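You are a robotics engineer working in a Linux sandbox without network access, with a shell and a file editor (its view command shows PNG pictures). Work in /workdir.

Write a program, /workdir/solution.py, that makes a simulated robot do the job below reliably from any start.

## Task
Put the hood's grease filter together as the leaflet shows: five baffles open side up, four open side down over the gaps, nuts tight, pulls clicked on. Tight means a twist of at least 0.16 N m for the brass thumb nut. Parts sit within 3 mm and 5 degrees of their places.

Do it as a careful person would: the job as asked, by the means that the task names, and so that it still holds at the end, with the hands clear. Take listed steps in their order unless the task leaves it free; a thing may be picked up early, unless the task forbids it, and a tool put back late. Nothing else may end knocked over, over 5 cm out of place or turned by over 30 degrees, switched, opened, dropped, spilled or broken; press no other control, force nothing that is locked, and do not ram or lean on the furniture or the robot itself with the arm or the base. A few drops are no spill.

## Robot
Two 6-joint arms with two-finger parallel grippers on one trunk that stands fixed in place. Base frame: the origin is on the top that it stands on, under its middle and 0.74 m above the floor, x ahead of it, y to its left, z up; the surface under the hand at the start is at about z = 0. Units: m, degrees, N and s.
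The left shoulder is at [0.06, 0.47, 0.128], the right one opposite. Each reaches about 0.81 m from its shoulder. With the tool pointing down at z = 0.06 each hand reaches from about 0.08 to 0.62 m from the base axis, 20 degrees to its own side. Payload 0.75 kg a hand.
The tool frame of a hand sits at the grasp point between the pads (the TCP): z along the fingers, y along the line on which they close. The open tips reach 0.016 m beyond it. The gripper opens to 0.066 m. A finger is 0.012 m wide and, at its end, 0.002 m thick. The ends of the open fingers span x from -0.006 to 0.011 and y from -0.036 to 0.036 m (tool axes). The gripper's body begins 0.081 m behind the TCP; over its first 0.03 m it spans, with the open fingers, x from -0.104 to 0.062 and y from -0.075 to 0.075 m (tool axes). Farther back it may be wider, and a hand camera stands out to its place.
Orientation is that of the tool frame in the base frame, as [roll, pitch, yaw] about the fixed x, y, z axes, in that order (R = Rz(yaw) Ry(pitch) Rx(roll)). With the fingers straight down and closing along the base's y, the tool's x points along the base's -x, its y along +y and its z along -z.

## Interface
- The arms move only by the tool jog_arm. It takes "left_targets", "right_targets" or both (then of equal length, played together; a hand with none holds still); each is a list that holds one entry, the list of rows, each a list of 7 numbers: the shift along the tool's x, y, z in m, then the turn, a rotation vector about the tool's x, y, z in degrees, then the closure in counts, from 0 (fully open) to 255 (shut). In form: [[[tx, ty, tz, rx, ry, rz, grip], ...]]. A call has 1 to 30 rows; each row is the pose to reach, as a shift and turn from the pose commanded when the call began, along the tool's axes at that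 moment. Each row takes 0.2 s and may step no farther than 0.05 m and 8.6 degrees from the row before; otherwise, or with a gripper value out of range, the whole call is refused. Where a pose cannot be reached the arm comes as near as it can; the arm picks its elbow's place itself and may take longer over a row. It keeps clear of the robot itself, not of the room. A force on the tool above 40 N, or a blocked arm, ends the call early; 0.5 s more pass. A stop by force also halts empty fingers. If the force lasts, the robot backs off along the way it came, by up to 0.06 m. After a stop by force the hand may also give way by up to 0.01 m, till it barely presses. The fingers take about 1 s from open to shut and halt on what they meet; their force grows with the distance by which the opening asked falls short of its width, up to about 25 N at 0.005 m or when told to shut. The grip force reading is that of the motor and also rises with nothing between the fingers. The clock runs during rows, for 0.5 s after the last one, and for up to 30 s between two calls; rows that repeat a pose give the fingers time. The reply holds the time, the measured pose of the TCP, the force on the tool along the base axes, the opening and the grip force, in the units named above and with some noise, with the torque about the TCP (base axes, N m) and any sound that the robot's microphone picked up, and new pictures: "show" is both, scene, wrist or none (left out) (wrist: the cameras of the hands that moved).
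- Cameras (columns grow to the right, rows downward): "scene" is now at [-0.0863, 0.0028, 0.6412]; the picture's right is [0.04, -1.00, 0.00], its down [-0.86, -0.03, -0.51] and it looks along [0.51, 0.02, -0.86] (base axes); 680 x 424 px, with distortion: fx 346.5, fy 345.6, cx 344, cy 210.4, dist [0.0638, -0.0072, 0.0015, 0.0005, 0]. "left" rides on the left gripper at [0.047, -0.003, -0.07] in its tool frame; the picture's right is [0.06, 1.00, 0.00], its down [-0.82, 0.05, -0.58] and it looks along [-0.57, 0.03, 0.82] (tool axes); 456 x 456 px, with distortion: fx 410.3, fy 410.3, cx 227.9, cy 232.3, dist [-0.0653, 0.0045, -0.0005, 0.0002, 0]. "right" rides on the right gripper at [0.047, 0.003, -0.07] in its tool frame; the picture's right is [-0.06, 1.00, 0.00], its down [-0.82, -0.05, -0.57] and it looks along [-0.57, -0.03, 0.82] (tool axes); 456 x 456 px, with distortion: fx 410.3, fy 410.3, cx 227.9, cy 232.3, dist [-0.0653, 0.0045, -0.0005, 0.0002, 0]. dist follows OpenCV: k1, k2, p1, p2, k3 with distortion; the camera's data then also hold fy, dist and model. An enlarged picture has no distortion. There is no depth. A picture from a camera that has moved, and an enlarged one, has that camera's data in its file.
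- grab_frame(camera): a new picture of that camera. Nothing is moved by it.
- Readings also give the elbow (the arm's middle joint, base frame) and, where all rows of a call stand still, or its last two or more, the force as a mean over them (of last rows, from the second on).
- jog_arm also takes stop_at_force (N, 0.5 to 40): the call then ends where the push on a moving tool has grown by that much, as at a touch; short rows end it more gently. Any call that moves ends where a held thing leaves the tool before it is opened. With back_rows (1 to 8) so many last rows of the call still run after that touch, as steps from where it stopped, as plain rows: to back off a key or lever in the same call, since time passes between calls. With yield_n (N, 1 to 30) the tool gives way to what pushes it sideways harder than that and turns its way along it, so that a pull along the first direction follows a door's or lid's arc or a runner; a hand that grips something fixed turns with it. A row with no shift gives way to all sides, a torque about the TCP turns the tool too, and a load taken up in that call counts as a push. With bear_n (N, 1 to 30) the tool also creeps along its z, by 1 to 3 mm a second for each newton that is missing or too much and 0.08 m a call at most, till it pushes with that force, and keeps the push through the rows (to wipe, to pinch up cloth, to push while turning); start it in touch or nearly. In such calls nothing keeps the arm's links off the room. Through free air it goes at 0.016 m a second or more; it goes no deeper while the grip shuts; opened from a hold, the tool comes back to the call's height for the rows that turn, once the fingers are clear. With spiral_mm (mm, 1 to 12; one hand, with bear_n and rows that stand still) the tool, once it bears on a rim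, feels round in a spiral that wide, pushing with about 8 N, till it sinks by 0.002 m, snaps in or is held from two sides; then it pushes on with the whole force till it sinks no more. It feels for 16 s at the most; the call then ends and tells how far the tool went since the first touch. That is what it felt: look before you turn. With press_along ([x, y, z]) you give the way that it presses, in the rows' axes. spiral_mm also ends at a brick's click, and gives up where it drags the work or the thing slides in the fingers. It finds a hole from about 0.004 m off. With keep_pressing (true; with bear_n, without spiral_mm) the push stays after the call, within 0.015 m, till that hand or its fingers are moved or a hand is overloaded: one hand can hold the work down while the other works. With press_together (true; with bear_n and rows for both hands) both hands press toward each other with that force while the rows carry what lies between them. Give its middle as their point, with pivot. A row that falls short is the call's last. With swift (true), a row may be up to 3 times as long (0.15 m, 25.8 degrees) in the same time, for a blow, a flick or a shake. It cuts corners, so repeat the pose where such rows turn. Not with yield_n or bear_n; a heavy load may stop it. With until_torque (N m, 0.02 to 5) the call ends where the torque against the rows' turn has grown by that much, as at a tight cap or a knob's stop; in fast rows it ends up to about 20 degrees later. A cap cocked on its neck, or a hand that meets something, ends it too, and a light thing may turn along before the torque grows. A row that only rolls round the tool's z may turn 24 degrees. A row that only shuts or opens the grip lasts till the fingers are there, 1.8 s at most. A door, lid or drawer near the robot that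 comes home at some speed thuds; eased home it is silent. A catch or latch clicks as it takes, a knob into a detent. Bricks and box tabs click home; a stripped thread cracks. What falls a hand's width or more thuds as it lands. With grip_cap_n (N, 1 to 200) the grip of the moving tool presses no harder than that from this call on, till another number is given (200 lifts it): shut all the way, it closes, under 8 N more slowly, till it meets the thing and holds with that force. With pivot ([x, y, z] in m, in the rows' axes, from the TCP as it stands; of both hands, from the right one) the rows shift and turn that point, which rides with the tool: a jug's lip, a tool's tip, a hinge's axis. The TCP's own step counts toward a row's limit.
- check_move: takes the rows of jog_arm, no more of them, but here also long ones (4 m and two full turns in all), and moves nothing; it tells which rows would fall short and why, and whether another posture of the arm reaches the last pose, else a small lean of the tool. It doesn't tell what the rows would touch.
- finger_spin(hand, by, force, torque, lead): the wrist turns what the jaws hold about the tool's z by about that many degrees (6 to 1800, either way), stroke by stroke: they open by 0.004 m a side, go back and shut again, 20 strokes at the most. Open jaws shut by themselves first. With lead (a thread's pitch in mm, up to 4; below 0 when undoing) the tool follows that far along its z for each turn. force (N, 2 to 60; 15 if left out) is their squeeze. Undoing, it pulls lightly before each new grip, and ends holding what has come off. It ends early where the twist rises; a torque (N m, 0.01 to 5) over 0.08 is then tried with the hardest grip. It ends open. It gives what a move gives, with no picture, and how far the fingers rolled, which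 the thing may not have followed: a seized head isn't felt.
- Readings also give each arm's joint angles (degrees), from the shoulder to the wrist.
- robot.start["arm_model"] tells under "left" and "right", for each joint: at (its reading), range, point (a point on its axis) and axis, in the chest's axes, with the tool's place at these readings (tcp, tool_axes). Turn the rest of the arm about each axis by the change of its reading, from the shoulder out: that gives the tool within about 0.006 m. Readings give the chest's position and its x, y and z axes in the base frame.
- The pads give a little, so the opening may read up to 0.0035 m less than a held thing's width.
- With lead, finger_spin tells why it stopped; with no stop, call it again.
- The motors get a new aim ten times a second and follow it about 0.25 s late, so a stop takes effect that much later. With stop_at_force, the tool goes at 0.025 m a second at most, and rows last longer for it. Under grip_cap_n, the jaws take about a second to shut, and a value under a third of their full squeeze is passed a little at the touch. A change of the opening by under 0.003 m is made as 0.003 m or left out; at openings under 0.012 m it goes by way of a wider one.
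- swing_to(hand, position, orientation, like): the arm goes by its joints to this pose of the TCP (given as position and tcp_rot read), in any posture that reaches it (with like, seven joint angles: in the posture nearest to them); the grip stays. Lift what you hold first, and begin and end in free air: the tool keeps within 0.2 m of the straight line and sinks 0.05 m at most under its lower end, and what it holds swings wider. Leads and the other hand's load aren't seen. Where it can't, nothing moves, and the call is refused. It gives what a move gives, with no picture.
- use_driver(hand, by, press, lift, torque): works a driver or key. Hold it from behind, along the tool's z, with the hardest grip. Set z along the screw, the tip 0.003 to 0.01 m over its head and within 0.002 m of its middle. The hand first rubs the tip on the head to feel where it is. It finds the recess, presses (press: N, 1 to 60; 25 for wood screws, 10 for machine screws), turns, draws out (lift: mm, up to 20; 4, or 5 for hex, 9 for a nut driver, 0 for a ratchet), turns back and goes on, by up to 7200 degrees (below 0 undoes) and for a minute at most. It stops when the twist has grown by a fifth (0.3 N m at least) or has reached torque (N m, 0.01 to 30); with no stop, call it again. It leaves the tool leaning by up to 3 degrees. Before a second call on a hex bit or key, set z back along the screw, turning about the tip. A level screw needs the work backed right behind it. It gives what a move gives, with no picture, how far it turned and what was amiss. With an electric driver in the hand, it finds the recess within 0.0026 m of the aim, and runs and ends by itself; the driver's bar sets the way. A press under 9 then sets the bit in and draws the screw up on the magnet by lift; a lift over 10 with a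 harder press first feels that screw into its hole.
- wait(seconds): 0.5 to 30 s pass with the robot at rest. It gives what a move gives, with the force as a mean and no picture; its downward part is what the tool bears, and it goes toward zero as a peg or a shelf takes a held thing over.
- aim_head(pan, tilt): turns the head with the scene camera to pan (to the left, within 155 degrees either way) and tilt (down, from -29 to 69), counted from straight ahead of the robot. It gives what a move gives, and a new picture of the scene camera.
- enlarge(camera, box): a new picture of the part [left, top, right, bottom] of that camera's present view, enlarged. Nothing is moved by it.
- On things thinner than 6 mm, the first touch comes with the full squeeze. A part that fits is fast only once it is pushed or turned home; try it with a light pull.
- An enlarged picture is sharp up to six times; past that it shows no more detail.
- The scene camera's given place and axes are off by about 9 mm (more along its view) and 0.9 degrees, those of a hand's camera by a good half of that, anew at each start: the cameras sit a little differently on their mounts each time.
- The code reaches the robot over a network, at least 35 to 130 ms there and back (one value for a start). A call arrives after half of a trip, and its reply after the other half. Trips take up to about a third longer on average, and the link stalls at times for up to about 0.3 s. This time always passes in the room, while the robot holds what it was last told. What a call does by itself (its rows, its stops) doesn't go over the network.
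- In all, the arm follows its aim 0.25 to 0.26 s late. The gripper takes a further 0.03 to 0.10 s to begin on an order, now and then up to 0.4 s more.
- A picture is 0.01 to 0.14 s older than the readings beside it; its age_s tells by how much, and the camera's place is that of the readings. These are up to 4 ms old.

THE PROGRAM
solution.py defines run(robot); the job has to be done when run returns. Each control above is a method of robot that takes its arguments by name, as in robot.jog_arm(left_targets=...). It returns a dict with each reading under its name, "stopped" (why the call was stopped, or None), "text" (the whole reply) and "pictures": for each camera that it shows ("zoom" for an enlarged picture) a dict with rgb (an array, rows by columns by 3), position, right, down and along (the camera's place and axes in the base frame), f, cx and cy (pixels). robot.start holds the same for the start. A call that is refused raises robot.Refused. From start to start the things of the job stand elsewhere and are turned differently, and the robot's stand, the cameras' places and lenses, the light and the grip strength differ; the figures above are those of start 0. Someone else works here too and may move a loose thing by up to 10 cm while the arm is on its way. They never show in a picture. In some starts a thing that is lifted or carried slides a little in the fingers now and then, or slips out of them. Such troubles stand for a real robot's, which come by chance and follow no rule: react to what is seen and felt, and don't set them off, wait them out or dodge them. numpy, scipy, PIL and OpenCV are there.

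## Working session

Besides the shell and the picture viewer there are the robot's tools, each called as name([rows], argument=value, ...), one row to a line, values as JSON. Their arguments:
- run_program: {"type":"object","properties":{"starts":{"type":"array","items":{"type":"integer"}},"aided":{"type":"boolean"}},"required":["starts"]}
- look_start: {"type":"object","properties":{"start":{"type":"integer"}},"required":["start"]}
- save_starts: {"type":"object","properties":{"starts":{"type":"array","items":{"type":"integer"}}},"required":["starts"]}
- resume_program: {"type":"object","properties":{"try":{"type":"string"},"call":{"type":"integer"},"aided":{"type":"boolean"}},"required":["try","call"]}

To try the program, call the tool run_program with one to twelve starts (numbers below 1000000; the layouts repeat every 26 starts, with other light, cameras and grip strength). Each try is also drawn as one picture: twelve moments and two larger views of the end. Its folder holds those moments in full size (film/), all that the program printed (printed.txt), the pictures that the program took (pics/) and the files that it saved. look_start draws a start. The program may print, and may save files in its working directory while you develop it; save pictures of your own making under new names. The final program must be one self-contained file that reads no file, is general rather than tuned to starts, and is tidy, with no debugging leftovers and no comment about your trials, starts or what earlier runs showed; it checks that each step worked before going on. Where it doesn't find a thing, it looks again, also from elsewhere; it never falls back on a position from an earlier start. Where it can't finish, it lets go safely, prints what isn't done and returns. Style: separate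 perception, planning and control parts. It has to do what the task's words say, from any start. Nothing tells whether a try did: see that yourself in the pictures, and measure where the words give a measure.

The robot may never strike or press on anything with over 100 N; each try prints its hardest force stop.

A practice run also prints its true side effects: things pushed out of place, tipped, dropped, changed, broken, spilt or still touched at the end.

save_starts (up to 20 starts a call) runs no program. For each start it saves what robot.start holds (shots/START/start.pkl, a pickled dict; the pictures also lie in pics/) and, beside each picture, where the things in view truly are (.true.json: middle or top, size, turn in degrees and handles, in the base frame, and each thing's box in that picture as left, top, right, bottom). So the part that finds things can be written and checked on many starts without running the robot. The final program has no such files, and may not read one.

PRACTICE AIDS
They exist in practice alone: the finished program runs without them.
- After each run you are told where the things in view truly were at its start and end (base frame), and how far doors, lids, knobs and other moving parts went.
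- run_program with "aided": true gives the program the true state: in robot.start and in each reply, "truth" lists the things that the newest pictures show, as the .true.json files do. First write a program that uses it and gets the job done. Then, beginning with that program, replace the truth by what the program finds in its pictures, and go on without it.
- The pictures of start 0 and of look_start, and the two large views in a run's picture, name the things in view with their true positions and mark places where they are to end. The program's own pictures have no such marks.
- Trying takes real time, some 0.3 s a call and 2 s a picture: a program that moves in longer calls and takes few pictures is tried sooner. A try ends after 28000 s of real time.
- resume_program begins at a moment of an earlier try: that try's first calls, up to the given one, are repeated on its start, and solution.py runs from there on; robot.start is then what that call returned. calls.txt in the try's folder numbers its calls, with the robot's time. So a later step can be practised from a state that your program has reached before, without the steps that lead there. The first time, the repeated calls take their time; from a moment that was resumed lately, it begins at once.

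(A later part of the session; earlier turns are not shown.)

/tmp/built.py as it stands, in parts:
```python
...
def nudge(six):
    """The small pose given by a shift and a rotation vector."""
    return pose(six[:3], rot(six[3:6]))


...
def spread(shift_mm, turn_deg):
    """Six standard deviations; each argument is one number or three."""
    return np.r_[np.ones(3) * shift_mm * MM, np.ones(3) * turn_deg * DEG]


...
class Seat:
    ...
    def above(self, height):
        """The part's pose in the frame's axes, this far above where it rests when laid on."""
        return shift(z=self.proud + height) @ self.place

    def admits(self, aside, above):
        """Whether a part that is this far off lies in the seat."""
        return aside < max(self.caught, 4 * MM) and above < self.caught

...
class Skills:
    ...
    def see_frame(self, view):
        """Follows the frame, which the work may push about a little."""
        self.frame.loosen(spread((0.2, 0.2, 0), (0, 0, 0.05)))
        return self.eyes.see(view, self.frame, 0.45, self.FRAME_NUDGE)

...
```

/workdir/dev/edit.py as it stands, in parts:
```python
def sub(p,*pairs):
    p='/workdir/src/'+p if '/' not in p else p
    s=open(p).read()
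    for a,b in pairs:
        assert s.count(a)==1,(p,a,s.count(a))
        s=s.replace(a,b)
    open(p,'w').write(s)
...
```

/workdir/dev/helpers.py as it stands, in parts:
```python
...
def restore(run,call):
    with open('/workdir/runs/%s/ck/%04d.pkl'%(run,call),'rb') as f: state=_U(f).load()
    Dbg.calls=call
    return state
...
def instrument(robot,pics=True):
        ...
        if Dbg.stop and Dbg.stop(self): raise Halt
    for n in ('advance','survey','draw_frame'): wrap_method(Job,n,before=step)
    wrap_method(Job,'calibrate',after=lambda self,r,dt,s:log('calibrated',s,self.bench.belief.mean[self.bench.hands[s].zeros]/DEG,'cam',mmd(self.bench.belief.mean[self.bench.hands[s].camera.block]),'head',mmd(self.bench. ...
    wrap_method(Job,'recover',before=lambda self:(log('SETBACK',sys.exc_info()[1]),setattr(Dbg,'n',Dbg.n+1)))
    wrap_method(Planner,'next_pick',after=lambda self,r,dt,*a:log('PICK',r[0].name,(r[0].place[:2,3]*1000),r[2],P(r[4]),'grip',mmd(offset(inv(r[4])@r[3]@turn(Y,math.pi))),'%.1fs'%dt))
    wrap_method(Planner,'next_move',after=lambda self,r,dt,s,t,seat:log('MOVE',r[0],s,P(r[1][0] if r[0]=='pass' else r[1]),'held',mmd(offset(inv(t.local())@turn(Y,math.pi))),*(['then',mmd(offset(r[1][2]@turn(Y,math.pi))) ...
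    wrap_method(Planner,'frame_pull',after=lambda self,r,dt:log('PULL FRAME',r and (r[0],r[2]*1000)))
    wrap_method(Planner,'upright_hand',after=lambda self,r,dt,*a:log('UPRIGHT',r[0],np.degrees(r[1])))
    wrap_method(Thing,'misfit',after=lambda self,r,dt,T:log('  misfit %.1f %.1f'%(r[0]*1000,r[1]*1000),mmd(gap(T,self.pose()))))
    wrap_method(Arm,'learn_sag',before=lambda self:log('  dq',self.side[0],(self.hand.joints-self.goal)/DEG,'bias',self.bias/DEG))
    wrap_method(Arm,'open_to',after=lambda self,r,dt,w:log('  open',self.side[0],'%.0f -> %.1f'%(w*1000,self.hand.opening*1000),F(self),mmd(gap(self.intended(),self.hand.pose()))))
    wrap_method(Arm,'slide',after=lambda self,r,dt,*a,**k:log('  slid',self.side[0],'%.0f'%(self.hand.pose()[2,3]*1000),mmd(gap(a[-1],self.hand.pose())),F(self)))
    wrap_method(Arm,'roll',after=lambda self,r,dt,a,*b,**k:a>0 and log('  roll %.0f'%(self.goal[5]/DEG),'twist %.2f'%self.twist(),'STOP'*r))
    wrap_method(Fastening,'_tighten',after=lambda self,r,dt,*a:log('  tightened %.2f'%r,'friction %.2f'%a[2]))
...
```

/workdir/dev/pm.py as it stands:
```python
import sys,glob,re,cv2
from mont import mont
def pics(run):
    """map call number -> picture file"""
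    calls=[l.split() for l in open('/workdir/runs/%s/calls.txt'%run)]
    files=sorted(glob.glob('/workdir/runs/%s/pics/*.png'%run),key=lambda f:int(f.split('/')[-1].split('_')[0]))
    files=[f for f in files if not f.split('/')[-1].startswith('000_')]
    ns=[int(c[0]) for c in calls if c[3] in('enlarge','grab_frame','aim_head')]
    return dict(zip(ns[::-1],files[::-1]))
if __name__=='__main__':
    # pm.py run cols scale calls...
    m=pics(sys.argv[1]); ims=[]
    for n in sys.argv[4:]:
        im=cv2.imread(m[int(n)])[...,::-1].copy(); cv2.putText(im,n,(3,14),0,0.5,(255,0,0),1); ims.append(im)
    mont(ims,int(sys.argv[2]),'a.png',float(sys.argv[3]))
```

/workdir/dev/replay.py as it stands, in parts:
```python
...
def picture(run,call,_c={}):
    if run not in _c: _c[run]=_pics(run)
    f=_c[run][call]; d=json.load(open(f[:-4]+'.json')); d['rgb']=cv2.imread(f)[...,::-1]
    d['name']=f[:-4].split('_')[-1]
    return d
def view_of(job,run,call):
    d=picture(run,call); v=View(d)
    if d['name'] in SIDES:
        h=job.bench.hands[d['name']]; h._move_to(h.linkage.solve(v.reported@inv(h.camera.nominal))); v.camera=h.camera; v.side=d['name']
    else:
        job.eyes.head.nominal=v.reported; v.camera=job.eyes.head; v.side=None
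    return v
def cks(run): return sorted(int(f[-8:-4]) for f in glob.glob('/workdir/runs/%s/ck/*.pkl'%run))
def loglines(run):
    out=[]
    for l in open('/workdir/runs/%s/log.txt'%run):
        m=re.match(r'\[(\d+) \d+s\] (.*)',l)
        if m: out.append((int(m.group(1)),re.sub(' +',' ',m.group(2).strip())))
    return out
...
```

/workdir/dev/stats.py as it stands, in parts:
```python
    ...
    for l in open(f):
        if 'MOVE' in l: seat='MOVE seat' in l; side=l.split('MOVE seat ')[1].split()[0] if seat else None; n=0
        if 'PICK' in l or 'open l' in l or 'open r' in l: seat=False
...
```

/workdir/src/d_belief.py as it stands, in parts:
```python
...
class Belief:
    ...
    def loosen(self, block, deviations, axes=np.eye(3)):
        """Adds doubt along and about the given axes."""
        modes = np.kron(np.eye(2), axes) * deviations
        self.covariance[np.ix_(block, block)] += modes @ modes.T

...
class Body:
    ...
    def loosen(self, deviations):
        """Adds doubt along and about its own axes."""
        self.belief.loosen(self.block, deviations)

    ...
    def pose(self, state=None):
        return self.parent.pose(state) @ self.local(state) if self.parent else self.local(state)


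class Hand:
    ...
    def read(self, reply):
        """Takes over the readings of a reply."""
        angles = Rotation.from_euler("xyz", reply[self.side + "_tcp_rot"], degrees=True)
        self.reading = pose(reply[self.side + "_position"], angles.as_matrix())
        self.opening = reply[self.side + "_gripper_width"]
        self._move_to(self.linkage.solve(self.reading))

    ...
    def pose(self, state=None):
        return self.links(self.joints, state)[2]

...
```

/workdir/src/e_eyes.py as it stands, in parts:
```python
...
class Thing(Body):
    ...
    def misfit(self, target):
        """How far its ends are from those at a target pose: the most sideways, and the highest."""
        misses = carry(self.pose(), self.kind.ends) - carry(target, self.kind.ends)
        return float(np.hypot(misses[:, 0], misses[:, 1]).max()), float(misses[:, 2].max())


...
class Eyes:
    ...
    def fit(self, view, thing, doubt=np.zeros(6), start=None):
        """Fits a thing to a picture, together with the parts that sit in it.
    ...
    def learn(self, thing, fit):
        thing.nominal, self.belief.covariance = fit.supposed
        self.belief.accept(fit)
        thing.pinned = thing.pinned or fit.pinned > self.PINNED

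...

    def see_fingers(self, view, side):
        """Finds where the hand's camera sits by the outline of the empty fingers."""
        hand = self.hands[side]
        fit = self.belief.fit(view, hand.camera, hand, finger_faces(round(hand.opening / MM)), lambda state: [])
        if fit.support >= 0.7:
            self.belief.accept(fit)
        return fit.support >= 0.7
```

```bash
cd /workdir; for r in 54 61 63 65 66 71; do echo == $r; awk '/PICK pull/{p=1} p' runs/033_start$r/log.txt | awk '/UPRIGHT/{q=1;printf "\n"} /CK real/{q=0} q' | grep -E "slid|heard|STOPPED|UPRIGHT" | sed -E 's/^\[[0-9]+ [0-9]+s\] +//; s/ +/ /g' | cut -c1-75 | awk '{printf "%s | ", $0} END{print ""}' | sed 's/UPRIGHT/\nUPRIGHT/g' | sed -E 's/(\[ ?-?[0-9.]+ -?[0-9.]+ -?[0-9.]+) -?[0-9.]+ -?[0-9.]+ -?[0-9.]+ ?\]/\1]/g; s/slid [lr] //g' | cut -c1-620; done
```

```text
== 54

UPRIGHT right [-168. 168.] | 88 [ 0.2 0.2 0.2] [-0. 2. 3.] | 79 [-0.1 -0.1 -1.3] [1. 1. 2.] | 75 [ 1. 1.2 6.5] [ 0. 0. 14.] | TEXT jog_arm ['heard: snap'] | 75 [ 0.8 0.8 8.7] [-1. -2. 17.] | 92 [-0.3 -0.6 -1.9] [ 2. 1. -4.] | 101 [-0.1 -1.1 -4.] [ 1. 1. -3.] | 
UPRIGHT left [-168. 168.] | 89 [ 1.1 -0.8 0.6] [ 1. -0. 2.] | 80 [-0.3 0.9 0.1] [1. 0. 2.] | 74 [ 1.4 -0.7 5.] [-1. 2. 15.] | TEXT jog_arm ['heard: snap'] | 73 [ 1.3 -0.5 7.2] [-6. 7. 20.] | 93 [ 0.9 -0.1 -1.4] [ 1. -2. -4.] | 103 [ 0.4 -0.4 -1.7] [ 1. -1. -3.] | 
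== 61

UPRIGHT right [-168. 168.] | 86 [ 0.1 -0.3 -2.] [-2. -3. 0.] | 78 [ 0.1 -0.7 -1.7] [ 4. 6. -0.] | 74 [ 0.1 -0.9 5.4] [-2. -4. 5.] | 74 [ 0.3 -0.6 8.3] [-3. -5. 8.] | 74 [ 1.6 0.4 11.5] [-1. -2. 12.] | 74 [ 1.8 0.7 14.5] [-2. -5. 16.] | 74 [ 1.8 0.7 17.5] [-2. -3. 20.] | 75 [ 1.8 0.8 20.7] [-3. -6. 21.] | 75 [ 2. 0.7 23.8] [-3. -5. 23.] | 75 [ 2.1 0.7 26.8] [-3. -6. 26.] | 75 [ 2.2 0.6 29.7] [-4. -8. 32.] | 102 [ 0.7 -0.8 7.9] [-0. -1. -2.] | 113 [ 0.9 -0.3 8.4] [-2. -3. -2.] | 158 [-0.2 -1.8 2.9] [-5. -9. -3.] | 
UPRIGHT right [-168. 168.] | 91 [ 0.1 -0.4 3.3] [ 0. -1. 2.] | 90 [ 0.1 -0. 1.6] [1. 1. 2.] | 79 [ 0.5 -0.1 -0.4] [0. 2. 2.] | 74 [ 1.2 0.4 4.9] [ 1. 3. 10.] | 74 [ 1.6 0.8 7.7] [ 3. 4. 13.] | 74 [ 2.1 1.1 10.6] [-2. -4. 12.] | TEXT jog_arm ['heard: snap'] | 73 [ 1.7 0.6 13.] [-2. -3. 17.] | 92 [-1.3 0.1 -1.6] [ 1. 2. -3.] | 106 [-1.4 0.7 0.7] [ 0. -2. -2.] | 
UPRIGHT right [-168. 168.] | 89 [ 0.2 0.6 1.1] [ 0. -1. 2.] | 81 [-0.1 0.7 0.9] [-0. 1. 3.] | TEXT jog_arm ['heard: snap'] | 73 [-0. 0.4 4.] [-5. -2. 19.] | 93 [-0.7 0.1 -1.3] [ 1. 0. -4.] | 104 [-0.7 -0.2 -1.] [ 1. -0. -3.] | 
== 63

UPRIGHT right [-168. 168.] | 90 [-1.4 -0.1 1.5] [0. 2. 2.] | 80 [ 0.1 -0.5 -0.] [1. 0. 2.] | 75 [-0. -0.7 6.] [-2. -3. 13.] | 75 [ 0.5 0.4 9.] [-1. -2. 15.] | TEXT jog_arm ['heard: snap'] | 74 [ 0.2 -0.5 11.] [-2. -5. 19.] | 92 [ 0.1 -0.7 -2.] [ 0. 0. -4.] | 103 [ 0.5 -0.5 -1.6] [-0. 0. -4.] | 
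UPRIGHT left [-168. 168.] | 88 [-1.2 2.3 -0.1] [-0. -1. 2.] | 87 [-0.6 1.7 -0.7] [-4. 5. -1.] | 80 [ 0.2 0.5 -0.1] [0. 0. 2.] | 75 [ 0.7 -1.2 5.9] [-0. 1. 12.] | 75 [ 1.4 -1.9 8.7] [ 0. 1. 18.] | 75 [ 1.4 -1.9 11.7] [-2. 3. 21.] | 75 [ 1.5 -1.8 14.7] [-4. 5. 28.] | 75 [ 1.5 -2. 17.7] [-8. 7. 34.] | STOPPED jog_arm stopped in row 3 (left hand): the force on the tool passed  | 121 [-0.2 1. -3.8] [ 1. -1. -4.] | 
UPRIGHT left [-168. 168.] | 89 [ 0.4 -0.6 1.4] [ 1. -1. 2.] | 79 [ 0.3 -1.4 -1.] [ 1. -1. 2.] | TEXT jog_arm ['heard: snap'] | 74 [ 1. -1.3 5.] [ 0. -0. 16.] | 92 [-1.8 1.9 -1.9] [-0. 0. -4.] | 103 [-1.4 0.6 -2.4] [ 0. 1. -3.] | 
== 65

UPRIGHT right [-168. 168.] | 89 [ 3.6 0.2 1.2] [1. 0. 3.] | 87 [ 3.3 1.7 -0.6] [-4. -4. -1.] | 88 [ 1.7 0.4 -0.] [ 5. 5. -1.] | 82 [ 1.6 1.2 1.7] [0. 1. 3.] | 74 [ 3.5 1.9 4.7] [ 2. 1. 13.] | 73 [ 3.7 2. 7.5] [ 2. 1. 15.] | TEXT jog_arm ['heard: snap'] | 73 [ 2.1 1.5 10.3] [-1. -2. 18.] | 92 [-0.7 -0.7 -2.4] [ 0. 1. -4.] | 104 [ 0.3 0.3 -1.5] [ 1. -0. -3.] | 
UPRIGHT left [-168. 168.] | 87 [ 0.7 0.6 -0.6] [ 0. -1. 2.] | 80 [ 0.4 0.9 0.4] [-0. 0. 2.] | 74 [ 1.2 -0.1 5.4] [-0. 1. 15.] | TEXT jog_arm ['heard: snap'] | 74 [ 0.6 0.6 7.7] [-2. 4. 16.] | 92 [ 0.2 1. -2.2] [-0. -2. -3.] | 104 [ 0.3 0.8 -1.2] [ 1. -0. -3.] | 
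== 66

UPRIGHT right [-168. 168.] | 89 [ 0.6 0.4 1.] [-0. 0. 2.] | 80 [ 0.2 0.1 -0.4] [1. 1. 2.] | 75 [ 0.4 0.1 5.9] [-0. -1. 11.] | 75 [ 0.9 0.6 8.8] [-0. -1. 14.] | TEXT jog_arm ['heard: snap'] | 74 [-0.1 0.3 10.8] [-2. -4. 18.] | 92 [-0.5 0.1 -1.6] [ 1. 1. -4.] | 105 [-0.1 0.4 -0.2] [ 0. 2. -3.] | 
UPRIGHT left [-168. 168.] | 87 [-0.9 -0.1 -0.6] [-0. -0. 2.] | 80 [-0.8 -0.3 -0.2] [ 1. -1. 2.] | 74 [ 1.5 -2.3 5.1] [ 0. 1. 14.] | TEXT jog_arm ['heard: snap'] | 73 [ 0.7 -1.5 7.3] [-2. 2. 18.] | 93 [ 0.2 -0.3 -0.7] [ 0. -1. -3.] | 104 [ 0.5 -0.3 -1.] [ 2. -2. -3.] | 
== 71

UPRIGHT right [-168. 168.] | 90 [ 1.9 1.1 2.] [1. 1. 2.] | 81 [-0.3 -0.1 0.7] [-0. 0. 2.] | 75 [ 0.8 1.3 6.] [-1. -0. 14.] | 75 [ 0.9 1.4 8.9] [-1. -2. 15.] | TEXT jog_arm ['heard: snap'] | 74 [ 0.4 1. 10.7] [-4. -5. 19.] | 92 [ 0.3 0.6 -2.] [ 0. 0. -4.] | 104 [ 0.1 1.6 -0.6] [ 0. 0. -3.] | 
UPRIGHT left [-168. 168.] | 88 [ 0.5 -0.7 -0.] [ 1. -1. 2.] | 80 [ 0.3 0. -0.5] [ 0. -0. 2.] | 75 [ 1.9 -1.1 5.9] [ 2. -1. 15.] | TEXT jog_arm ['heard: snap'] | 74 [ 1.2 -0.6 7.7] [-3. 4. 18.] | 92 [-0.1 -0. -1.7] [-0. -0. -4.] | 104 [-0.3 0.4 -0.9] [ 0. -1. -4.] | 
```

```bash
cd /workdir; cat runs/*/log.txt 2>/dev/null | grep -o -E "heard: [^']*" | sort | uniq -c; for r in 54 60 61 63 64 65 66 69 71 77; do echo == $r; grep -E "SETBACK" runs/033_start$r/log.txt | cut -c1-110; done
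```

```text
     15 heard: snap
== 54
[270 394s] SETBACK the left arm stopped: stopped in row 6 (left hand): the held thing left the tool; the comma
[335 472s] SETBACK the baffle isn't where it was
[698 1056s] SETBACK the thumb nut has left the right hand
== 60
[110 170s] SETBACK the lower baffle doesn't lie in its seat
[122 193s] SETBACK the baffle isn't where it was
[156 234s] SETBACK the lower baffle doesn't lie in its seat
[216 315s] SETBACK the lower baffle doesn't lie in its seat
[250 363s] SETBACK the lower baffle doesn't lie in its seat
[325 474s] SETBACK the lower baffle doesn't go into its seat
== 61
[109 163s] SETBACK the baffle isn't where it was
[170 248s] SETBACK the lower baffle doesn't lie in its seat
[671 954s] SETBACK the thumb nut isn't where it was
[914 1333s] SETBACK the pull didn't snap on
== 63
[137 194s] SETBACK the lower baffle doesn't lie in its seat
[892 1286s] SETBACK the left arm stopped: stopped in row 3 (left hand): the force on the tool passed its limit
== 64
[142 196s] SETBACK the lower baffle doesn't lie in its seat
[216 307s] SETBACK the left arm stopped: stopped in row 6 (left hand): the held thing left the tool; the comma
[282 390s] SETBACK the lower baffle doesn't lie in its seat
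[646 908s] SETBACK the right arm stopped: stopped in row 3 (right hand): the held thing left the tool; the com
[660 925s] SETBACK the right arm stopped: stopped in row 4 (right hand): the held thing left the tool; the com
[671 938s] SETBACK the right arm stopped: stopped in row 4 (right hand): the held thing left the tool; the com
== 65
[145 193s] SETBACK the lower baffle doesn't lie in its seat
[171 228s] SETBACK the lower baffle doesn't lie in its seat
[862 1245s] SETBACK the left arm stopped: stopped in row 3 (left hand): the held thing left the tool; the comm
[877 1263s] SETBACK the left arm stopped: stopped in row 3 (left hand): the held thing left the tool; the comm
[892 1280s] SETBACK the left arm stopped: stopped in row 1 (left hand): the held thing left the tool; the comm
== 66
[131 195s] SETBACK the lower baffle doesn't lie in its seat
[162 237s] SETBACK the lower baffle doesn't lie in its seat
[195 284s] SETBACK the lower baffle doesn't lie in its seat
[386 565s] SETBACK the upper baffle doesn't go into its seat
== 69
[108 166s] SETBACK the lower baffle doesn't lie in its seat
[249 357s] SETBACK the lower baffle doesn't lie in its seat
[715 1047s] SETBACK the right arm stopped: stopped in row 7 (right hand): the held thing left the tool; the co
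[723 1057s] SETBACK no thumb nut can be taken and brought to its seat
[726 1060s] SETBACK no thumb nut can be taken and brought to its seat
[728 1060s] SETBACK no thumb nut can be taken and brought to its seat
== 71
[186 271s] SETBACK the lower baffle doesn't lie in its seat
[233 340s] SETBACK the lower baffle doesn't lie in its seat
== 77
[137 182s] SETBACK the lower baffle doesn't lie in its seat
[164 217s] SETBACK the lower baffle doesn't lie in its seat
[201 274s] SETBACK the lower baffle doesn't lie in its seat
[211 295s] SETBACK the baffle isn't where it was
[409 556s] SETBACK the upper baffle doesn't go into its seat
[896 1310s] SETBACK the right arm stopped: stopped in row 3 (right hand): the force on the tool passed its lim
```

```bash
cd /workdir; cat /tmp/t21.py; cat dev/replay.py; cat dev/load.py; cat dev/edit.py; nproc; free -g | head -2
```

```text
exec(open('/workdir/dev/load.py').read()); exec(open('/workdir/dev/replay.py').read())
run='033_start60'; c=[k for k in cks(run) if k<=131][-1]; print(c)
job=restore(run,c); v=view_of(job,run,131); e=job.eyes; f=job.finder
thing=job.bench.missing(BAFFLES)[0]; relief=job.bench.relief()
ims=[]
for x in (314,322,329,340,351):
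  for rest in BAFFLES.rests[1:]:
    place=BAFFLES.resting(rest,x*MM,0.455,0.009,0)
    f._suppose(thing,place,relief,5); t=time.time(); fit=e.fit(v,thing); 
    print(x,'%.2f p%.2f m%.0f'%(fit.support,fit.pinned,fit.merit),P(v.camera.pose()@fit.fitted),'%.2fs'%(time.time()-t),end=' ')
    g=e.pin(v,thing,fit); print('| pin %.2f p%.2f m%.0f'%(g.support,g.pinned,g.merit),P(v.camera.pose()@g.fitted))
    ims.append(draw(fit)[20:400,180:480])
save('/workdir/a.png',np.hstack(ims[:4]))
"""offline replay of stored pictures against checkpoints"""
import json,re,os,glob
from pm import pics as _pics
def picture(run,call,_c={}):
    if run not in _c: _c[run]=_pics(run)
    f=_c[run][call]; d=json.load(open(f[:-4]+'.json')); d['rgb']=cv2.imread(f)[...,::-1]
    d['name']=f[:-4].split('_')[-1]
    return d
def view_of(job,run,call):
    d=picture(run,call); v=View(d)
    if d['name'] in SIDES:
        h=job.bench.hands[d['name']]; h._move_to(h.linkage.solve(v.reported@inv(h.camera.nominal))); v.camera=h.camera; v.side=d['name']
    else:
        job.eyes.head.nominal=v.reported; v.camera=job.eyes.head; v.side=None
    return v
def cks(run): return sorted(int(f[-8:-4]) for f in glob.glob('/workdir/runs/%s/ck/*.pkl'%run))
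def loglines(run):
    out=[]
    for l in open('/workdir/runs/%s/log.txt'%run):
        m=re.match(r'\[(\d+) \d+s\] (.*)',l)
        if m: out.append((int(m.group(1)),re.sub(' +',' ',m.group(2).strip())))
    return out
def nums(s): return np.array([float(x) for x in re.findall(r'-?\d+\.?\d*',s)])
"""exec this to get the src modules plus debugging helpers (they live in module 'sol', so that states can be pickled)"""
import glob,os,sys,types
sys.path.insert(0,'/workdir/dev')
sol=sys.modules['sol']=types.ModuleType('sol')
for _f in sorted(glob.glob('/workdir/src/[a-z]_*.py'))+['/workdir/dev/helpers.py']: exec(compile(open(_f).read(),_f,'exec'),sol.__dict__)
globals().update({k:v for k,v in sol.__dict__.items() if not k.startswith('__') and k!='run'})
def sub(p,*pairs):
    p='/workdir/src/'+p if '/' not in p else p
    s=open(p).read()
    for a,b in pairs:
        assert s.count(a)==1,(p,a,s.count(a))
        s=s.replace(a,b)
    open(p,'w').write(s)
def cut(p,a,b,new):
    p='/workdir/src/'+p if '/' not in p else p
    s=open(p).read(); assert s.count(a)==1,(a,s.count(a)); i=s.index(a); j=s.index(b,i) if b else len(s); open(p,'w').write(s[:i]+new+s[j:])
2
               total        used        free      shared  buff/cache   available
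Mem:               3           0           3           0           0           3
```

```bash
cd /workdir; cat > /tmp/x.py <<'EOF'
from edit import *
sub('e_eyes.py',('''    def see_fingers(self, view, side):''','''    def see_in_all(self, views, thing, least, jump):
        """Like `see`, with several pictures, which have to agree that the thing has moved before it is believed."""
        start, accounts = (self.belief.mean, self.belief.covariance), []
        for doubt, order in ((0 * jump, views), (jump, views), (jump, views[::-1])):
            self.belief.mean, self.belief.covariance = (array.copy() for array in start)
            thing.loosen(doubt)
            fits = []
            for view in order:
                fits.append(self.fit(view, thing))
                if fits[-1].support >= least:
                    self.learn(thing, fits[-1])
            merit = sum(fit.merit for fit in fits) - doubt.any() * math.sqrt(sum(fit.extent for fit in fits))
            accounts.append((merit, max(fit.support for fit in fits), self.belief.mean, self.belief.covariance))
            self.debug = getattr(self, "debug", []) + [(merit, [fit.support for fit in fits], thing.pose())]
        _, support, self.belief.mean, self.belief.covariance = max(accounts, key=lambda account: account[0])
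        return support >= least

    def see_fingers(self, view, side):'''))
EOF
cd dev; PYTHONPATH=. python3 /tmp/x.py
cat > /workdir/dev/t22.py <<'EOF'
exec(open('/workdir/dev/load.py').read()); exec(open('/workdir/dev/replay.py').read())
wrong=np.array(eval(sys.argv[1]),float)*np.r_[MM,MM,MM,DEG,DEG,DEG]
for run in sys.argv[2:]:
    L=loglines(run); m=_pics(run); C=cks(run)
    for i,(c,l) in enumerate(L):
        if l.startswith('MOVE seat'):
            j=next((k for k in range(i,len(L)) if L[k][1].startswith('CK')),None)
            if j is None: continue
            seg=L[i:j]; op=[k for k,(c2,l2) in enumerate(seg) if l2.startswith('open')]
            if not op: continue
            calls=sorted(k for k in m if seg[op[0]][0]<k<=L[j][0])
            if len(calls)<2 or L[j][0] not in C: continue
            job=restore(run,L[j][0]); th,seat=job.thing,job.seat
            views=[view_of(job,run,calls[0])]; k=[k for k in calls[1:] if picture(run,k)['name']=='zoom']
            if not k: continue
            views.append(view_of(job,run,k[0]))
            was=[l2 for c2,l2 in seg if l2.startswith('misfit')][-1][:18]
            local=nudge(wrong)@np.eye(4); local=seat.above(0)@nudge(wrong)
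            th.found=True; th.put(job.bench.frame,local,spread((0.6,0.6,0.5),0.3))
            for v in views: job.skills.see_frame(v)
            jump = spread((3, 3, 5), 8) if th.kind.is_round else spread((2.5, 2.5, 8), (4, 3, 1))
            job.eyes.debug=[]; ok=job.eyes.see_in_all(views,th,0.42,jump)
            d=job.eyes.debug; mf=th.misfit(job.bench.frame.pose()@local)
            print(run[-2:],calls[0],seat.name[:5],'%-18s'%was,'->',ok,'%.1f %.1f'%(mf[0]*1000,mf[1]*1000),'IN ' if ok and seat.admits(*mf) else 'OUT',' | '.join('%.0f %.2f %.2f'%(a,*s) for a,s,_ in d),flush=True)
EOF
(python3 t22.py "[0,0,0,0,0,0]" 033_start71 033_start60 033_start66 > /tmp/a1.txt 2>&1 &  python3 t22.py "[0,0,0,0,0,0]" 033_start77 033_start65 033_start69 > /tmp/a2.txt 2>&1; wait); cat /tmp/a1.txt /tmp/a2.txt
```

```text
71 126 lower misfit 0.5 0.4 [ 0 -> True 0.4 0.4 IN  56 0.73 0.79 | 38 0.69 0.79 | 34 0.85 0.68
71 153 lower misfit 1.1 0.8 [ 0 -> True 1.1 0.8 IN  54 0.69 0.86 | 39 0.66 0.88 | 38 0.80 0.73
71 185 lower misfit 1.4 20.0 [  -> True 0.4 0.2 IN  44 0.74 0.75 | 34 0.72 0.75 | 36 0.81 0.72
71 232 lower misfit 11.0 0.6 [1 -> True 0.8 0.7 IN  56 0.70 0.94 | 48 0.72 0.94 | 46 0.96 0.72
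71 275 lower misfit 0.4 0.5 [ 0 -> True 0.4 0.5 IN  63 0.74 0.88 | 51 0.72 0.88 | 49 0.87 0.72
71 299 upper misfit 0.5 0.5 [ 0 -> True 0.8 0.1 IN  43 0.92 0.93 | 33 0.89 0.95 | 45 0.95 0.93
71 323 upper misfit 0.8 0.1 [ 0 -> True 0.8 0.1 IN  42 0.93 0.86 | 16 0.87 0.95 | 18 0.77 0.84
71 351 upper misfit 0.7 0.3 [-0 -> True 0.5 -0.2 IN  43 0.94 0.81 | 34 0.92 0.88 | 36 0.92 0.93
71 378 upper misfit 0.8 0.5 [ 0 -> True 0.8 0.2 IN  45 0.91 0.92 | 16 0.90 0.93 | 33 0.92 0.89
71 418 clamp misfit 0.2 -0.1 [  -> True 0.2 -0.1 IN  47 0.91 0.93 | 38 0.91 0.93 | 39 0.93 0.92
71 447 clamp misfit 0.9 0.2 [-0 -> True 0.4 0.1 IN  53 0.96 0.95 | 44 0.96 0.95 | 44 0.95 0.96
71 468 thumb misfit 0.9 -0.3 [  -> True 0.4 -0.3 IN  46 0.87 0.00 | 40 0.89 0.00 | 40 0.00 0.89
71 562 thumb misfit 0.4 -0.2 [- -> True 0.2 -0.2 IN  29 0.76 0.00 | 22 0.79 0.00 | 22 0.00 0.79
71 655 thumb misfit 1.8 -1.4 [  -> True 1.7 -1.3 IN  66 0.70 0.88 | 69 0.86 0.93 | 64 0.95 0.75
71 763 thumb misfit 0.4 -0.6 [- -> True 0.3 -0.6 IN  76 0.82 0.87 | 61 0.89 0.83 | 61 0.85 0.84
71 854 pull misfit 0.1 0.8 [-0 -> True 0.1 0.8 IN  54 0.90 0.88 | 19 0.80 0.65 | 48 0.97 0.91
71 902 pull misfit 0.3 0.0 [ 0 -> True 0.1 0.6 IN  43 0.86 0.76 | 27 0.93 0.68 | 40 0.94 0.80
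60 109 lower misfit 9.7 0.7 [ 9 -> True 0.5 0.6 IN  50 0.66 0.86 | 39 0.67 0.84 | 45 0.90 0.73
60 155 lower misfit 9.9 0.9 [ 9 -> True 0.7 0.9 IN  47 0.72 0.74 | 35 0.71 0.73 | 35 0.76 0.69
60 185 lower misfit 1.1 1.0 [ 0 -> True 1.1 1.0 IN  48 0.71 0.79 | 43 0.73 0.83 | 44 0.90 0.72
60 215 lower misfit 9.0 5.5 [ 9 -> True 0.2 0.4 IN  59 0.75 0.87 | 48 0.73 0.89 | 47 0.94 0.73
60 249 lower misfit 9.9 0.5 [ 9 -> True 0.6 0.5 IN  47 0.72 0.73 | 34 0.71 0.71 | 42 0.81 0.72
66 130 lower misfit 9.9 1.1 [ 9 -> True 0.9 1.0 IN  51 0.69 0.80 | 38 0.68 0.79 | 50 0.94 0.74
66 161 lower misfit 9.3 1.1 [ 9 -> True 0.7 1.0 IN  55 0.71 0.92 | 47 0.72 0.88 | 48 0.85 0.73
66 194 lower misfit 9.3 0.8 [ 9 -> True 0.9 0.8 IN  42 0.68 0.81 | 34 0.69 0.80 | 35 0.92 0.74
66 243 lower misfit 1.7 3.9 [ 0 -> True 0.5 0.4 IN  52 0.74 0.74 | 40 0.73 0.77 | 45 0.93 0.71
66 283 lower misfit 0.7 0.4 [-0 -> True 0.7 0.4 IN  50 0.72 0.87 | 41 0.73 0.87 | 27 0.85 0.68
66 311 upper misfit 0.5 0.4 [ 0 -> True 0.4 0.3 IN  44 0.87 0.92 | 21 0.77 0.94 | 29 0.95 0.80
66 336 upper misfit 0.5 0.3 [ 0 -> True 0.5 0.2 IN  39 0.85 0.84 | 21 0.85 0.97 | 36 0.93 0.86
66 401 upper misfit 0.8 0.5 [ 0 -> True 0.8 0.6 IN  48 0.81 0.88 | 23 0.78 0.87 | 43 0.91 0.76
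66 446 upper misfit 0.5 0.6 [ 0 -> True 0.5 0.3 IN  43 0.84 0.85 | 14 0.78 0.91 | 29 0.91 0.78
66 479 clamp misfit 0.2 -0.3 [- -> True 0.2 -0.3 IN  47 0.91 0.90 | 37 0.92 0.89 | 37 0.90 0.90
66 505 clamp misfit 0.7 0.3 [ 0 -> True 0.8 0.3 IN  47 0.85 0.93 | 39 0.94 0.92 | 39 0.92 0.89
66 526 thumb misfit 0.5 -0.3 [  -> True 0.3 -0.3 IN  43 0.83 0.00 | 37 0.88 0.00 | 37 0.00 0.88
66 612 thumb misfit 0.4 -0.6 [- -> True 0.3 -0.6 IN  66 0.73 0.84 | 57 0.79 0.83 | 51 0.84 0.80
66 730 thumb misfit 0.3 -0.9 [- -> True 1.3 -1.8 IN  67 0.78 0.82 | 67 0.86 0.90 | 58 0.83 0.80
66 844 thumb misfit 0.1 -0.5 [  -> True 0.2 -0.5 IN  60 0.80 0.83 | 49 0.78 0.88 | 53 0.95 0.79
66 936 pull misfit 0.7 1.3 [-0 -> True 0.8 1.4 IN  42 0.76 0.81 | 46 0.87 0.86 | 35 0.86 0.82
66 1012 pull misfit 0.7 -0.1 [  -> True 1.4 1.8 IN  34 0.76 0.65 | 37 0.87 0.68 | 37 0.82 0.84
77 113 lower misfit 0.5 0.5 [ 0 -> True 0.5 0.5 IN  57 0.76 0.79 | 46 0.77 0.80 | 46 0.79 0.79
77 136 lower misfit 11.7 0.7 [1 -> True 0.7 0.6 IN  60 0.76 0.90 | 46 0.78 0.87 | 46 0.88 0.80
77 163 lower misfit 11.0 0.7 [1 -> True 0.7 0.6 IN  63 0.77 0.94 | 57 0.79 0.92 | 51 0.92 0.79
77 200 lower misfit 11.3 1.0 [1 -> True 0.7 0.8 IN  62 0.75 0.95 | 49 0.78 0.93 | 49 0.89 0.77
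77 258 lower misfit 0.8 0.8 [ 0 -> True 0.7 0.8 IN  46 0.68 0.83 | 40 0.73 0.83 | 44 0.95 0.75
77 296 lower misfit 0.8 0.7 [ 0 -> True 0.8 0.7 IN  49 0.66 0.82 | 42 0.71 0.81 | 41 0.82 0.70
77 319 upper misfit 0.9 0.4 [0. -> True 0.3 -0.1 IN  44 0.94 0.81 | 27 0.86 0.95 | 33 0.96 0.88
77 342 upper misfit 0.7 0.6 [ 0 -> True 0.6 0.5 IN  53 0.91 0.94 | 42 0.92 0.94 | 42 0.92 0.90
77 363 upper misfit 0.5 0.4 [ 0 -> True 0.6 0.3 IN  38 0.92 0.85 | 36 0.82 0.87 | 25 0.88 0.88
77 429 upper misfit 0.8 0.6 [-0 -> True 0.7 0.6 IN  24 0.93 0.00 | 7 0.84 0.00 | 7 0.00 0.84
77 457 clamp misfit 0.2 0.2 [-0 -> True 0.1 0.1 IN  45 0.96 0.85 | 35 0.96 0.85 | 36 0.85 0.96
77 480 clamp misfit 0.6 -0.1 [  -> True 0.5 -0.1 IN  43 0.90 0.87 | 34 0.90 0.87 | 34 0.87 0.90
77 501 thumb misfit 0.4 0.0 [-0 -> True 0.3 0.0 IN  53 0.88 0.62 | 42 0.86 0.67 | 38 0.84 0.86
77 588 thumb misfit 0.9 -0.7 [- -> True 0.3 -0.5 IN  75 0.80 0.92 | 69 0.86 0.94 | 69 0.96 0.83
77 701 thumb misfit 0.3 -0.5 [- -> True 0.2 -0.5 IN  71 0.82 0.86 | 51 0.78 0.84 | 3 0.76 0.38
77 789 thumb misfit 0.5 -0.3 [  -> True 0.3 -0.3 IN  62 0.62 0.94 | 43 0.73 0.83 | 54 0.94 0.67
77 881 pull misfit 0.3 1.5 [ 0 -> True 0.7 1.6 IN  37 0.80 0.80 | 42 0.89 0.87 | 38 0.81 0.91
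65 107 lower misfit 0.5 0.3 [ 0 -> True 0.5 0.3 IN  49 0.66 0.76 | 44 0.78 0.74 | 40 0.83 0.71
65 144 lower misfit 10.6 0.2 [1 -> True 0.4 0.2 IN  51 0.76 0.69 | 50 0.84 0.74 | 46 0.85 0.81
65 170 lower misfit 9.3 7.8 [ 9 -> True 0.8 0.7 IN  55 0.78 0.76 | 38 0.70 0.80 | 45 0.92 0.71
65 202 lower misfit 8.0 7.6 [ 7 -> True 0.4 0.7 IN  54 0.80 0.78 | 51 0.80 0.91 | 47 0.97 0.76
65 239 lower misfit 0.6 0.5 [ 0 -> True 0.5 0.5 IN  49 0.74 0.70 | 36 0.72 0.70 | 33 0.82 0.60
65 276 lower misfit 2.6 5.2 [ 0 -> True 0.6 0.6 IN  58 0.81 0.77 | 49 0.82 0.77 | 45 0.86 0.73
65 305 upper misfit 0.5 0.2 [ 0 -> True 0.4 0.2 IN  51 0.93 0.85 | 20 0.91 0.79 | 28 0.89 0.90
65 359 upper misfit 0.8 0.8 [ 0 -> True 0.8 0.5 IN  37 0.85 0.78 | 18 0.79 0.88 | 23 0.83 0.80
65 387 upper misfit 0.6 0.1 [ 0 -> True 0.5 0.1 IN  48 0.94 0.81 | 18 0.92 0.87 | 33 0.90 0.94
65 413 upper misfit 0.4 -0.4 [  -> True 0.4 0.3 IN  38 0.87 0.73 | 16 0.88 0.93 | 27 0.86 0.80
65 444 clamp misfit 0.9 0.5 [ 0 -> True 0.6 0.4 IN  53 0.92 0.95 | 43 0.91 0.95 | 43 0.95 0.91
65 471 clamp misfit 0.8 -0.1 [  -> True 0.6 -0.0 IN  45 0.86 0.90 | 36 0.85 0.90 | 36 0.90 0.86
65 505 thumb misfit 0.9 -0.8 [- -> True 0.2 -0.7 IN  66 0.72 0.84 | 54 0.71 0.86 | 52 0.84 0.72
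65 603 thumb misfit 0.6 -0.1 [- -> True 0.6 -0.1 IN  46 0.79 0.89 | 36 0.78 0.92 | 1 0.68 0.65
65 695 thumb misfit 0.7 -1.6 [  -> True 0.1 -0.7 IN  50 0.57 0.82 | 44 0.71 0.78 | 37 0.77 0.62
65 792 thumb misfit 1.9 1.3 [-0 -> True 0.7 -0.1 IN  24 0.66 0.00 | 20 0.78 0.00 | 20 0.00 0.78
65 962 pull misfit 0.9 -0.7 [  -> True 2.5 1.3 IN  35 0.89 0.85 | 35 0.91 0.85 | 36 0.92 0.78
65 1002 pull misfit 0.4 0.1 [-0 -> True 0.4 0.1 IN  37 0.99 0.93 | 28 0.99 0.90 | 27 0.93 0.99
69 107 lower misfit 10.0 0.9 [1 -> True 0.6 0.9 IN  57 0.74 0.93 | 46 0.73 0.92 | 44 0.93 0.73
69 149 lower misfit 0.5 0.6 [ 0 -> True 0.5 0.6 IN  56 0.72 0.81 | 41 0.69 0.84 | 44 0.82 0.71
69 170 lower misfit 0.7 0.7 [ 0 -> True 0.7 0.7 IN  62 0.76 0.91 | 49 0.77 0.88 | 53 0.95 0.78
69 209 lower misfit 0.5 0.7 [ 0 -> True 0.4 0.7 IN  61 0.73 0.88 | 52 0.76 0.86 | 50 0.86 0.75
69 248 lower misfit 10.1 0.7 [1 -> True 0.4 0.6 IN  66 0.78 0.97 | 53 0.75 0.96 | 58 0.96 0.76
69 279 lower misfit 0.4 0.4 [-0 -> True 0.3 0.4 IN  51 0.77 0.91 | 40 0.75 0.86 | 41 0.88 0.76
69 301 upper misfit 1.0 0.5 [ 0 -> True 1.0 0.4 IN  33 0.92 0.87 | 33 0.89 0.88 | 23 0.89 0.74
69 325 upper misfit 0.8 0.2 [-0 -> True 0.7 0.1 IN  43 0.88 0.91 | 23 0.86 0.87 | 35 0.95 0.87
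69 348 upper misfit 0.4 0.1 [-0 -> True 0.4 0.1 IN  52 0.92 0.91 | 32 0.91 0.94 | 31 0.91 0.91
69 388 upper misfit 0.6 0.6 [ 0 -> True 0.6 0.6 IN  39 0.92 0.83 | 21 0.92 0.80 | 30 0.94 0.89
69 411 clamp misfit 0.5 0.2 [ 0 -> True 0.3 0.2 IN  51 0.93 0.96 | 40 0.91 0.96 | 41 0.96 0.93
69 441 clamp misfit 0.7 0.1 [ 0 -> True 0.3 0.1 IN  47 0.90 0.92 | 38 0.91 0.92 | 37 0.92 0.89
69 466 thumb misfit 0.6 -0.9 [- -> True 0.4 -0.9 IN  69 0.75 0.84 | 62 0.81 0.85 | 61 0.85 0.78
69 549 thumb misfit 1.5 -0.9 [  -> True 0.1 -0.4 IN  62 0.60 0.90 | 59 0.80 0.89 | 47 0.86 0.66
69 641 thumb misfit 0.8 -1.6 [- -> True 1.0 -0.6 IN  58 0.65 0.87 | 50 0.85 0.73 | 42 0.82 0.66
```

```bash
cd /workdir/dev; (python3 t22.py "[0,0,-6,0,3,0]" 033_start71 > /tmp/a1.txt 2>&1 &  python3 t22.py "[0,0,6,0,3,0]" 033_start71  > /tmp/a2.txt 2>&1; wait); cut -c1-14,33- /tmp/a1.txt /tmp/a2.txt
```

```text
71 126 lower m-> True 0.9 11.5 OUT 27 0.59 0.63 | 38 0.72 0.79 | 21 0.82 0.66
71 153 lower m-> True 1.5 11.8 OUT 36 0.58 0.79 | 40 0.68 0.87 | 41 0.89 0.68
71 185 lower m-> True 6.9 8.7 IN  39 0.70 0.76 | 33 0.72 0.74 | 40 0.82 0.74
71 232 lower m-> True 1.5 11.7 OUT 44 0.60 0.94 | 44 0.71 0.95 | 45 0.96 0.69
71 275 lower m-> True 3.0 12.5 OUT 24 0.55 0.62 | 40 0.70 0.85 | 42 0.85 0.74
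71 299 upper m-> True 1.0 -1.7 IN  22 0.35 0.92 | 35 0.89 0.94 | 36 0.95 0.92
71 323 upper m-> True 0.6 -10.9 IN  21 0.27 0.89 | 27 0.92 0.95 | 19 0.79 0.87
71 351 upper m-> True 0.7 -1.7 IN  21 0.35 0.87 | 26 0.93 0.86 | 36 0.93 0.91
71 378 upper m-> True 1.1 -1.4 IN  18 0.27 0.92 | 15 0.89 0.95 | 23 0.91 0.87
71 418 clamp m-> True 0.4 10.6 OUT 13 0.55 0.55 | 37 0.92 0.92 | 36 0.94 0.92
71 447 clamp m-> True 1.0 11.2 OUT 7 0.50 0.52 | 43 0.96 0.95 | 42 0.95 0.96
71 468 thumb m-> True 1.3 4.7 OUT 9 0.72 0.00 | 37 0.88 0.00 | 35 0.00 0.88
71 562 thumb m-> True 0.4 0.2 IN  31 0.76 0.00 | 20 0.77 0.00 | 20 0.00 0.77
71 655 thumb m-> True 1.3 4.9 OUT 44 0.87 0.62 | 19 0.61 0.83 | 55 0.87 0.74
71 763 thumb m-> True 0.3 5.0 OUT 25 0.62 0.45 | 59 0.88 0.84 | 60 0.85 0.85
71 854 pull mi> True 0.5 8.0 OUT 10 0.63 0.39 | 18 0.79 0.69 | 41 0.97 0.91
71 902 pull mi> True 1.0 8.2 OUT 10 0.51 0.48 | 23 0.93 0.56 | 35 0.92 0.83
71 126 lower m-> True 0.8 0.1 IN  44 0.66 0.68 | 39 0.70 0.81 | 35 0.84 0.67
71 153 lower m-> True 2.9 2.0 IN  32 0.62 0.55 | 43 0.70 0.89 | 41 0.80 0.70
71 185 lower m-> True 1.9 -3.7 IN  32 0.55 0.73 | 32 0.72 0.72 | 28 0.80 0.71
71 232 lower m-> True 0.7 0.5 IN  52 0.65 0.84 | 48 0.72 0.95 | 39 0.89 0.69
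71 275 lower m-> True 0.8 0.8 IN  39 0.69 0.55 | 49 0.73 0.87 | 43 0.83 0.68
71 299 upper m-> True 1.4 3.0 IN  32 0.95 0.92 | 28 0.94 0.91 | 34 0.92 0.95
71 323 upper m-> True 0.5 0.7 IN  39 0.94 0.95 | 29 0.92 0.95 | 17 0.94 0.76
71 351 upper m-> True 0.3 0.2 IN  37 0.95 0.88 | 24 0.92 0.88 | 26 0.97 0.92
71 378 upper m-> True 1.0 1.0 IN  36 0.92 0.95 | 16 0.89 0.94 | 27 0.96 0.89
71 418 clamp m-> True 0.5 -1.4 IN  6 0.64 0.37 | 36 0.91 0.93 | 37 0.93 0.91
71 447 clamp m-> True 0.8 -0.9 IN  14 0.69 0.47 | 43 0.96 0.95 | 44 0.95 0.96
71 468 thumb m-> True 1.3 -7.0 IN  12 0.53 0.00 | 37 0.89 0.00 | 37 0.00 0.89
71 562 thumb m-> True 1.6 -6.7 IN  9 0.50 0.00 | 17 0.75 0.00 | 17 0.00 0.75
71 655 thumb m-> True 1.2 -6.9 IN  7 0.46 0.46 | 59 0.76 0.92 | 59 0.91 0.74
71 763 thumb m-> True 0.8 -7.0 IN  1 0.59 0.22 | 60 0.87 0.83 | 59 0.82 0.85
71 854 pull mi> True 0.7 -4.0 IN  34 0.69 0.89 | 16 0.79 0.65 | 49 0.97 0.89
71 902 pull mi> True 0.6 -3.9 IN  27 0.57 0.81 | 26 0.93 0.66 | 39 0.93 0.81
```

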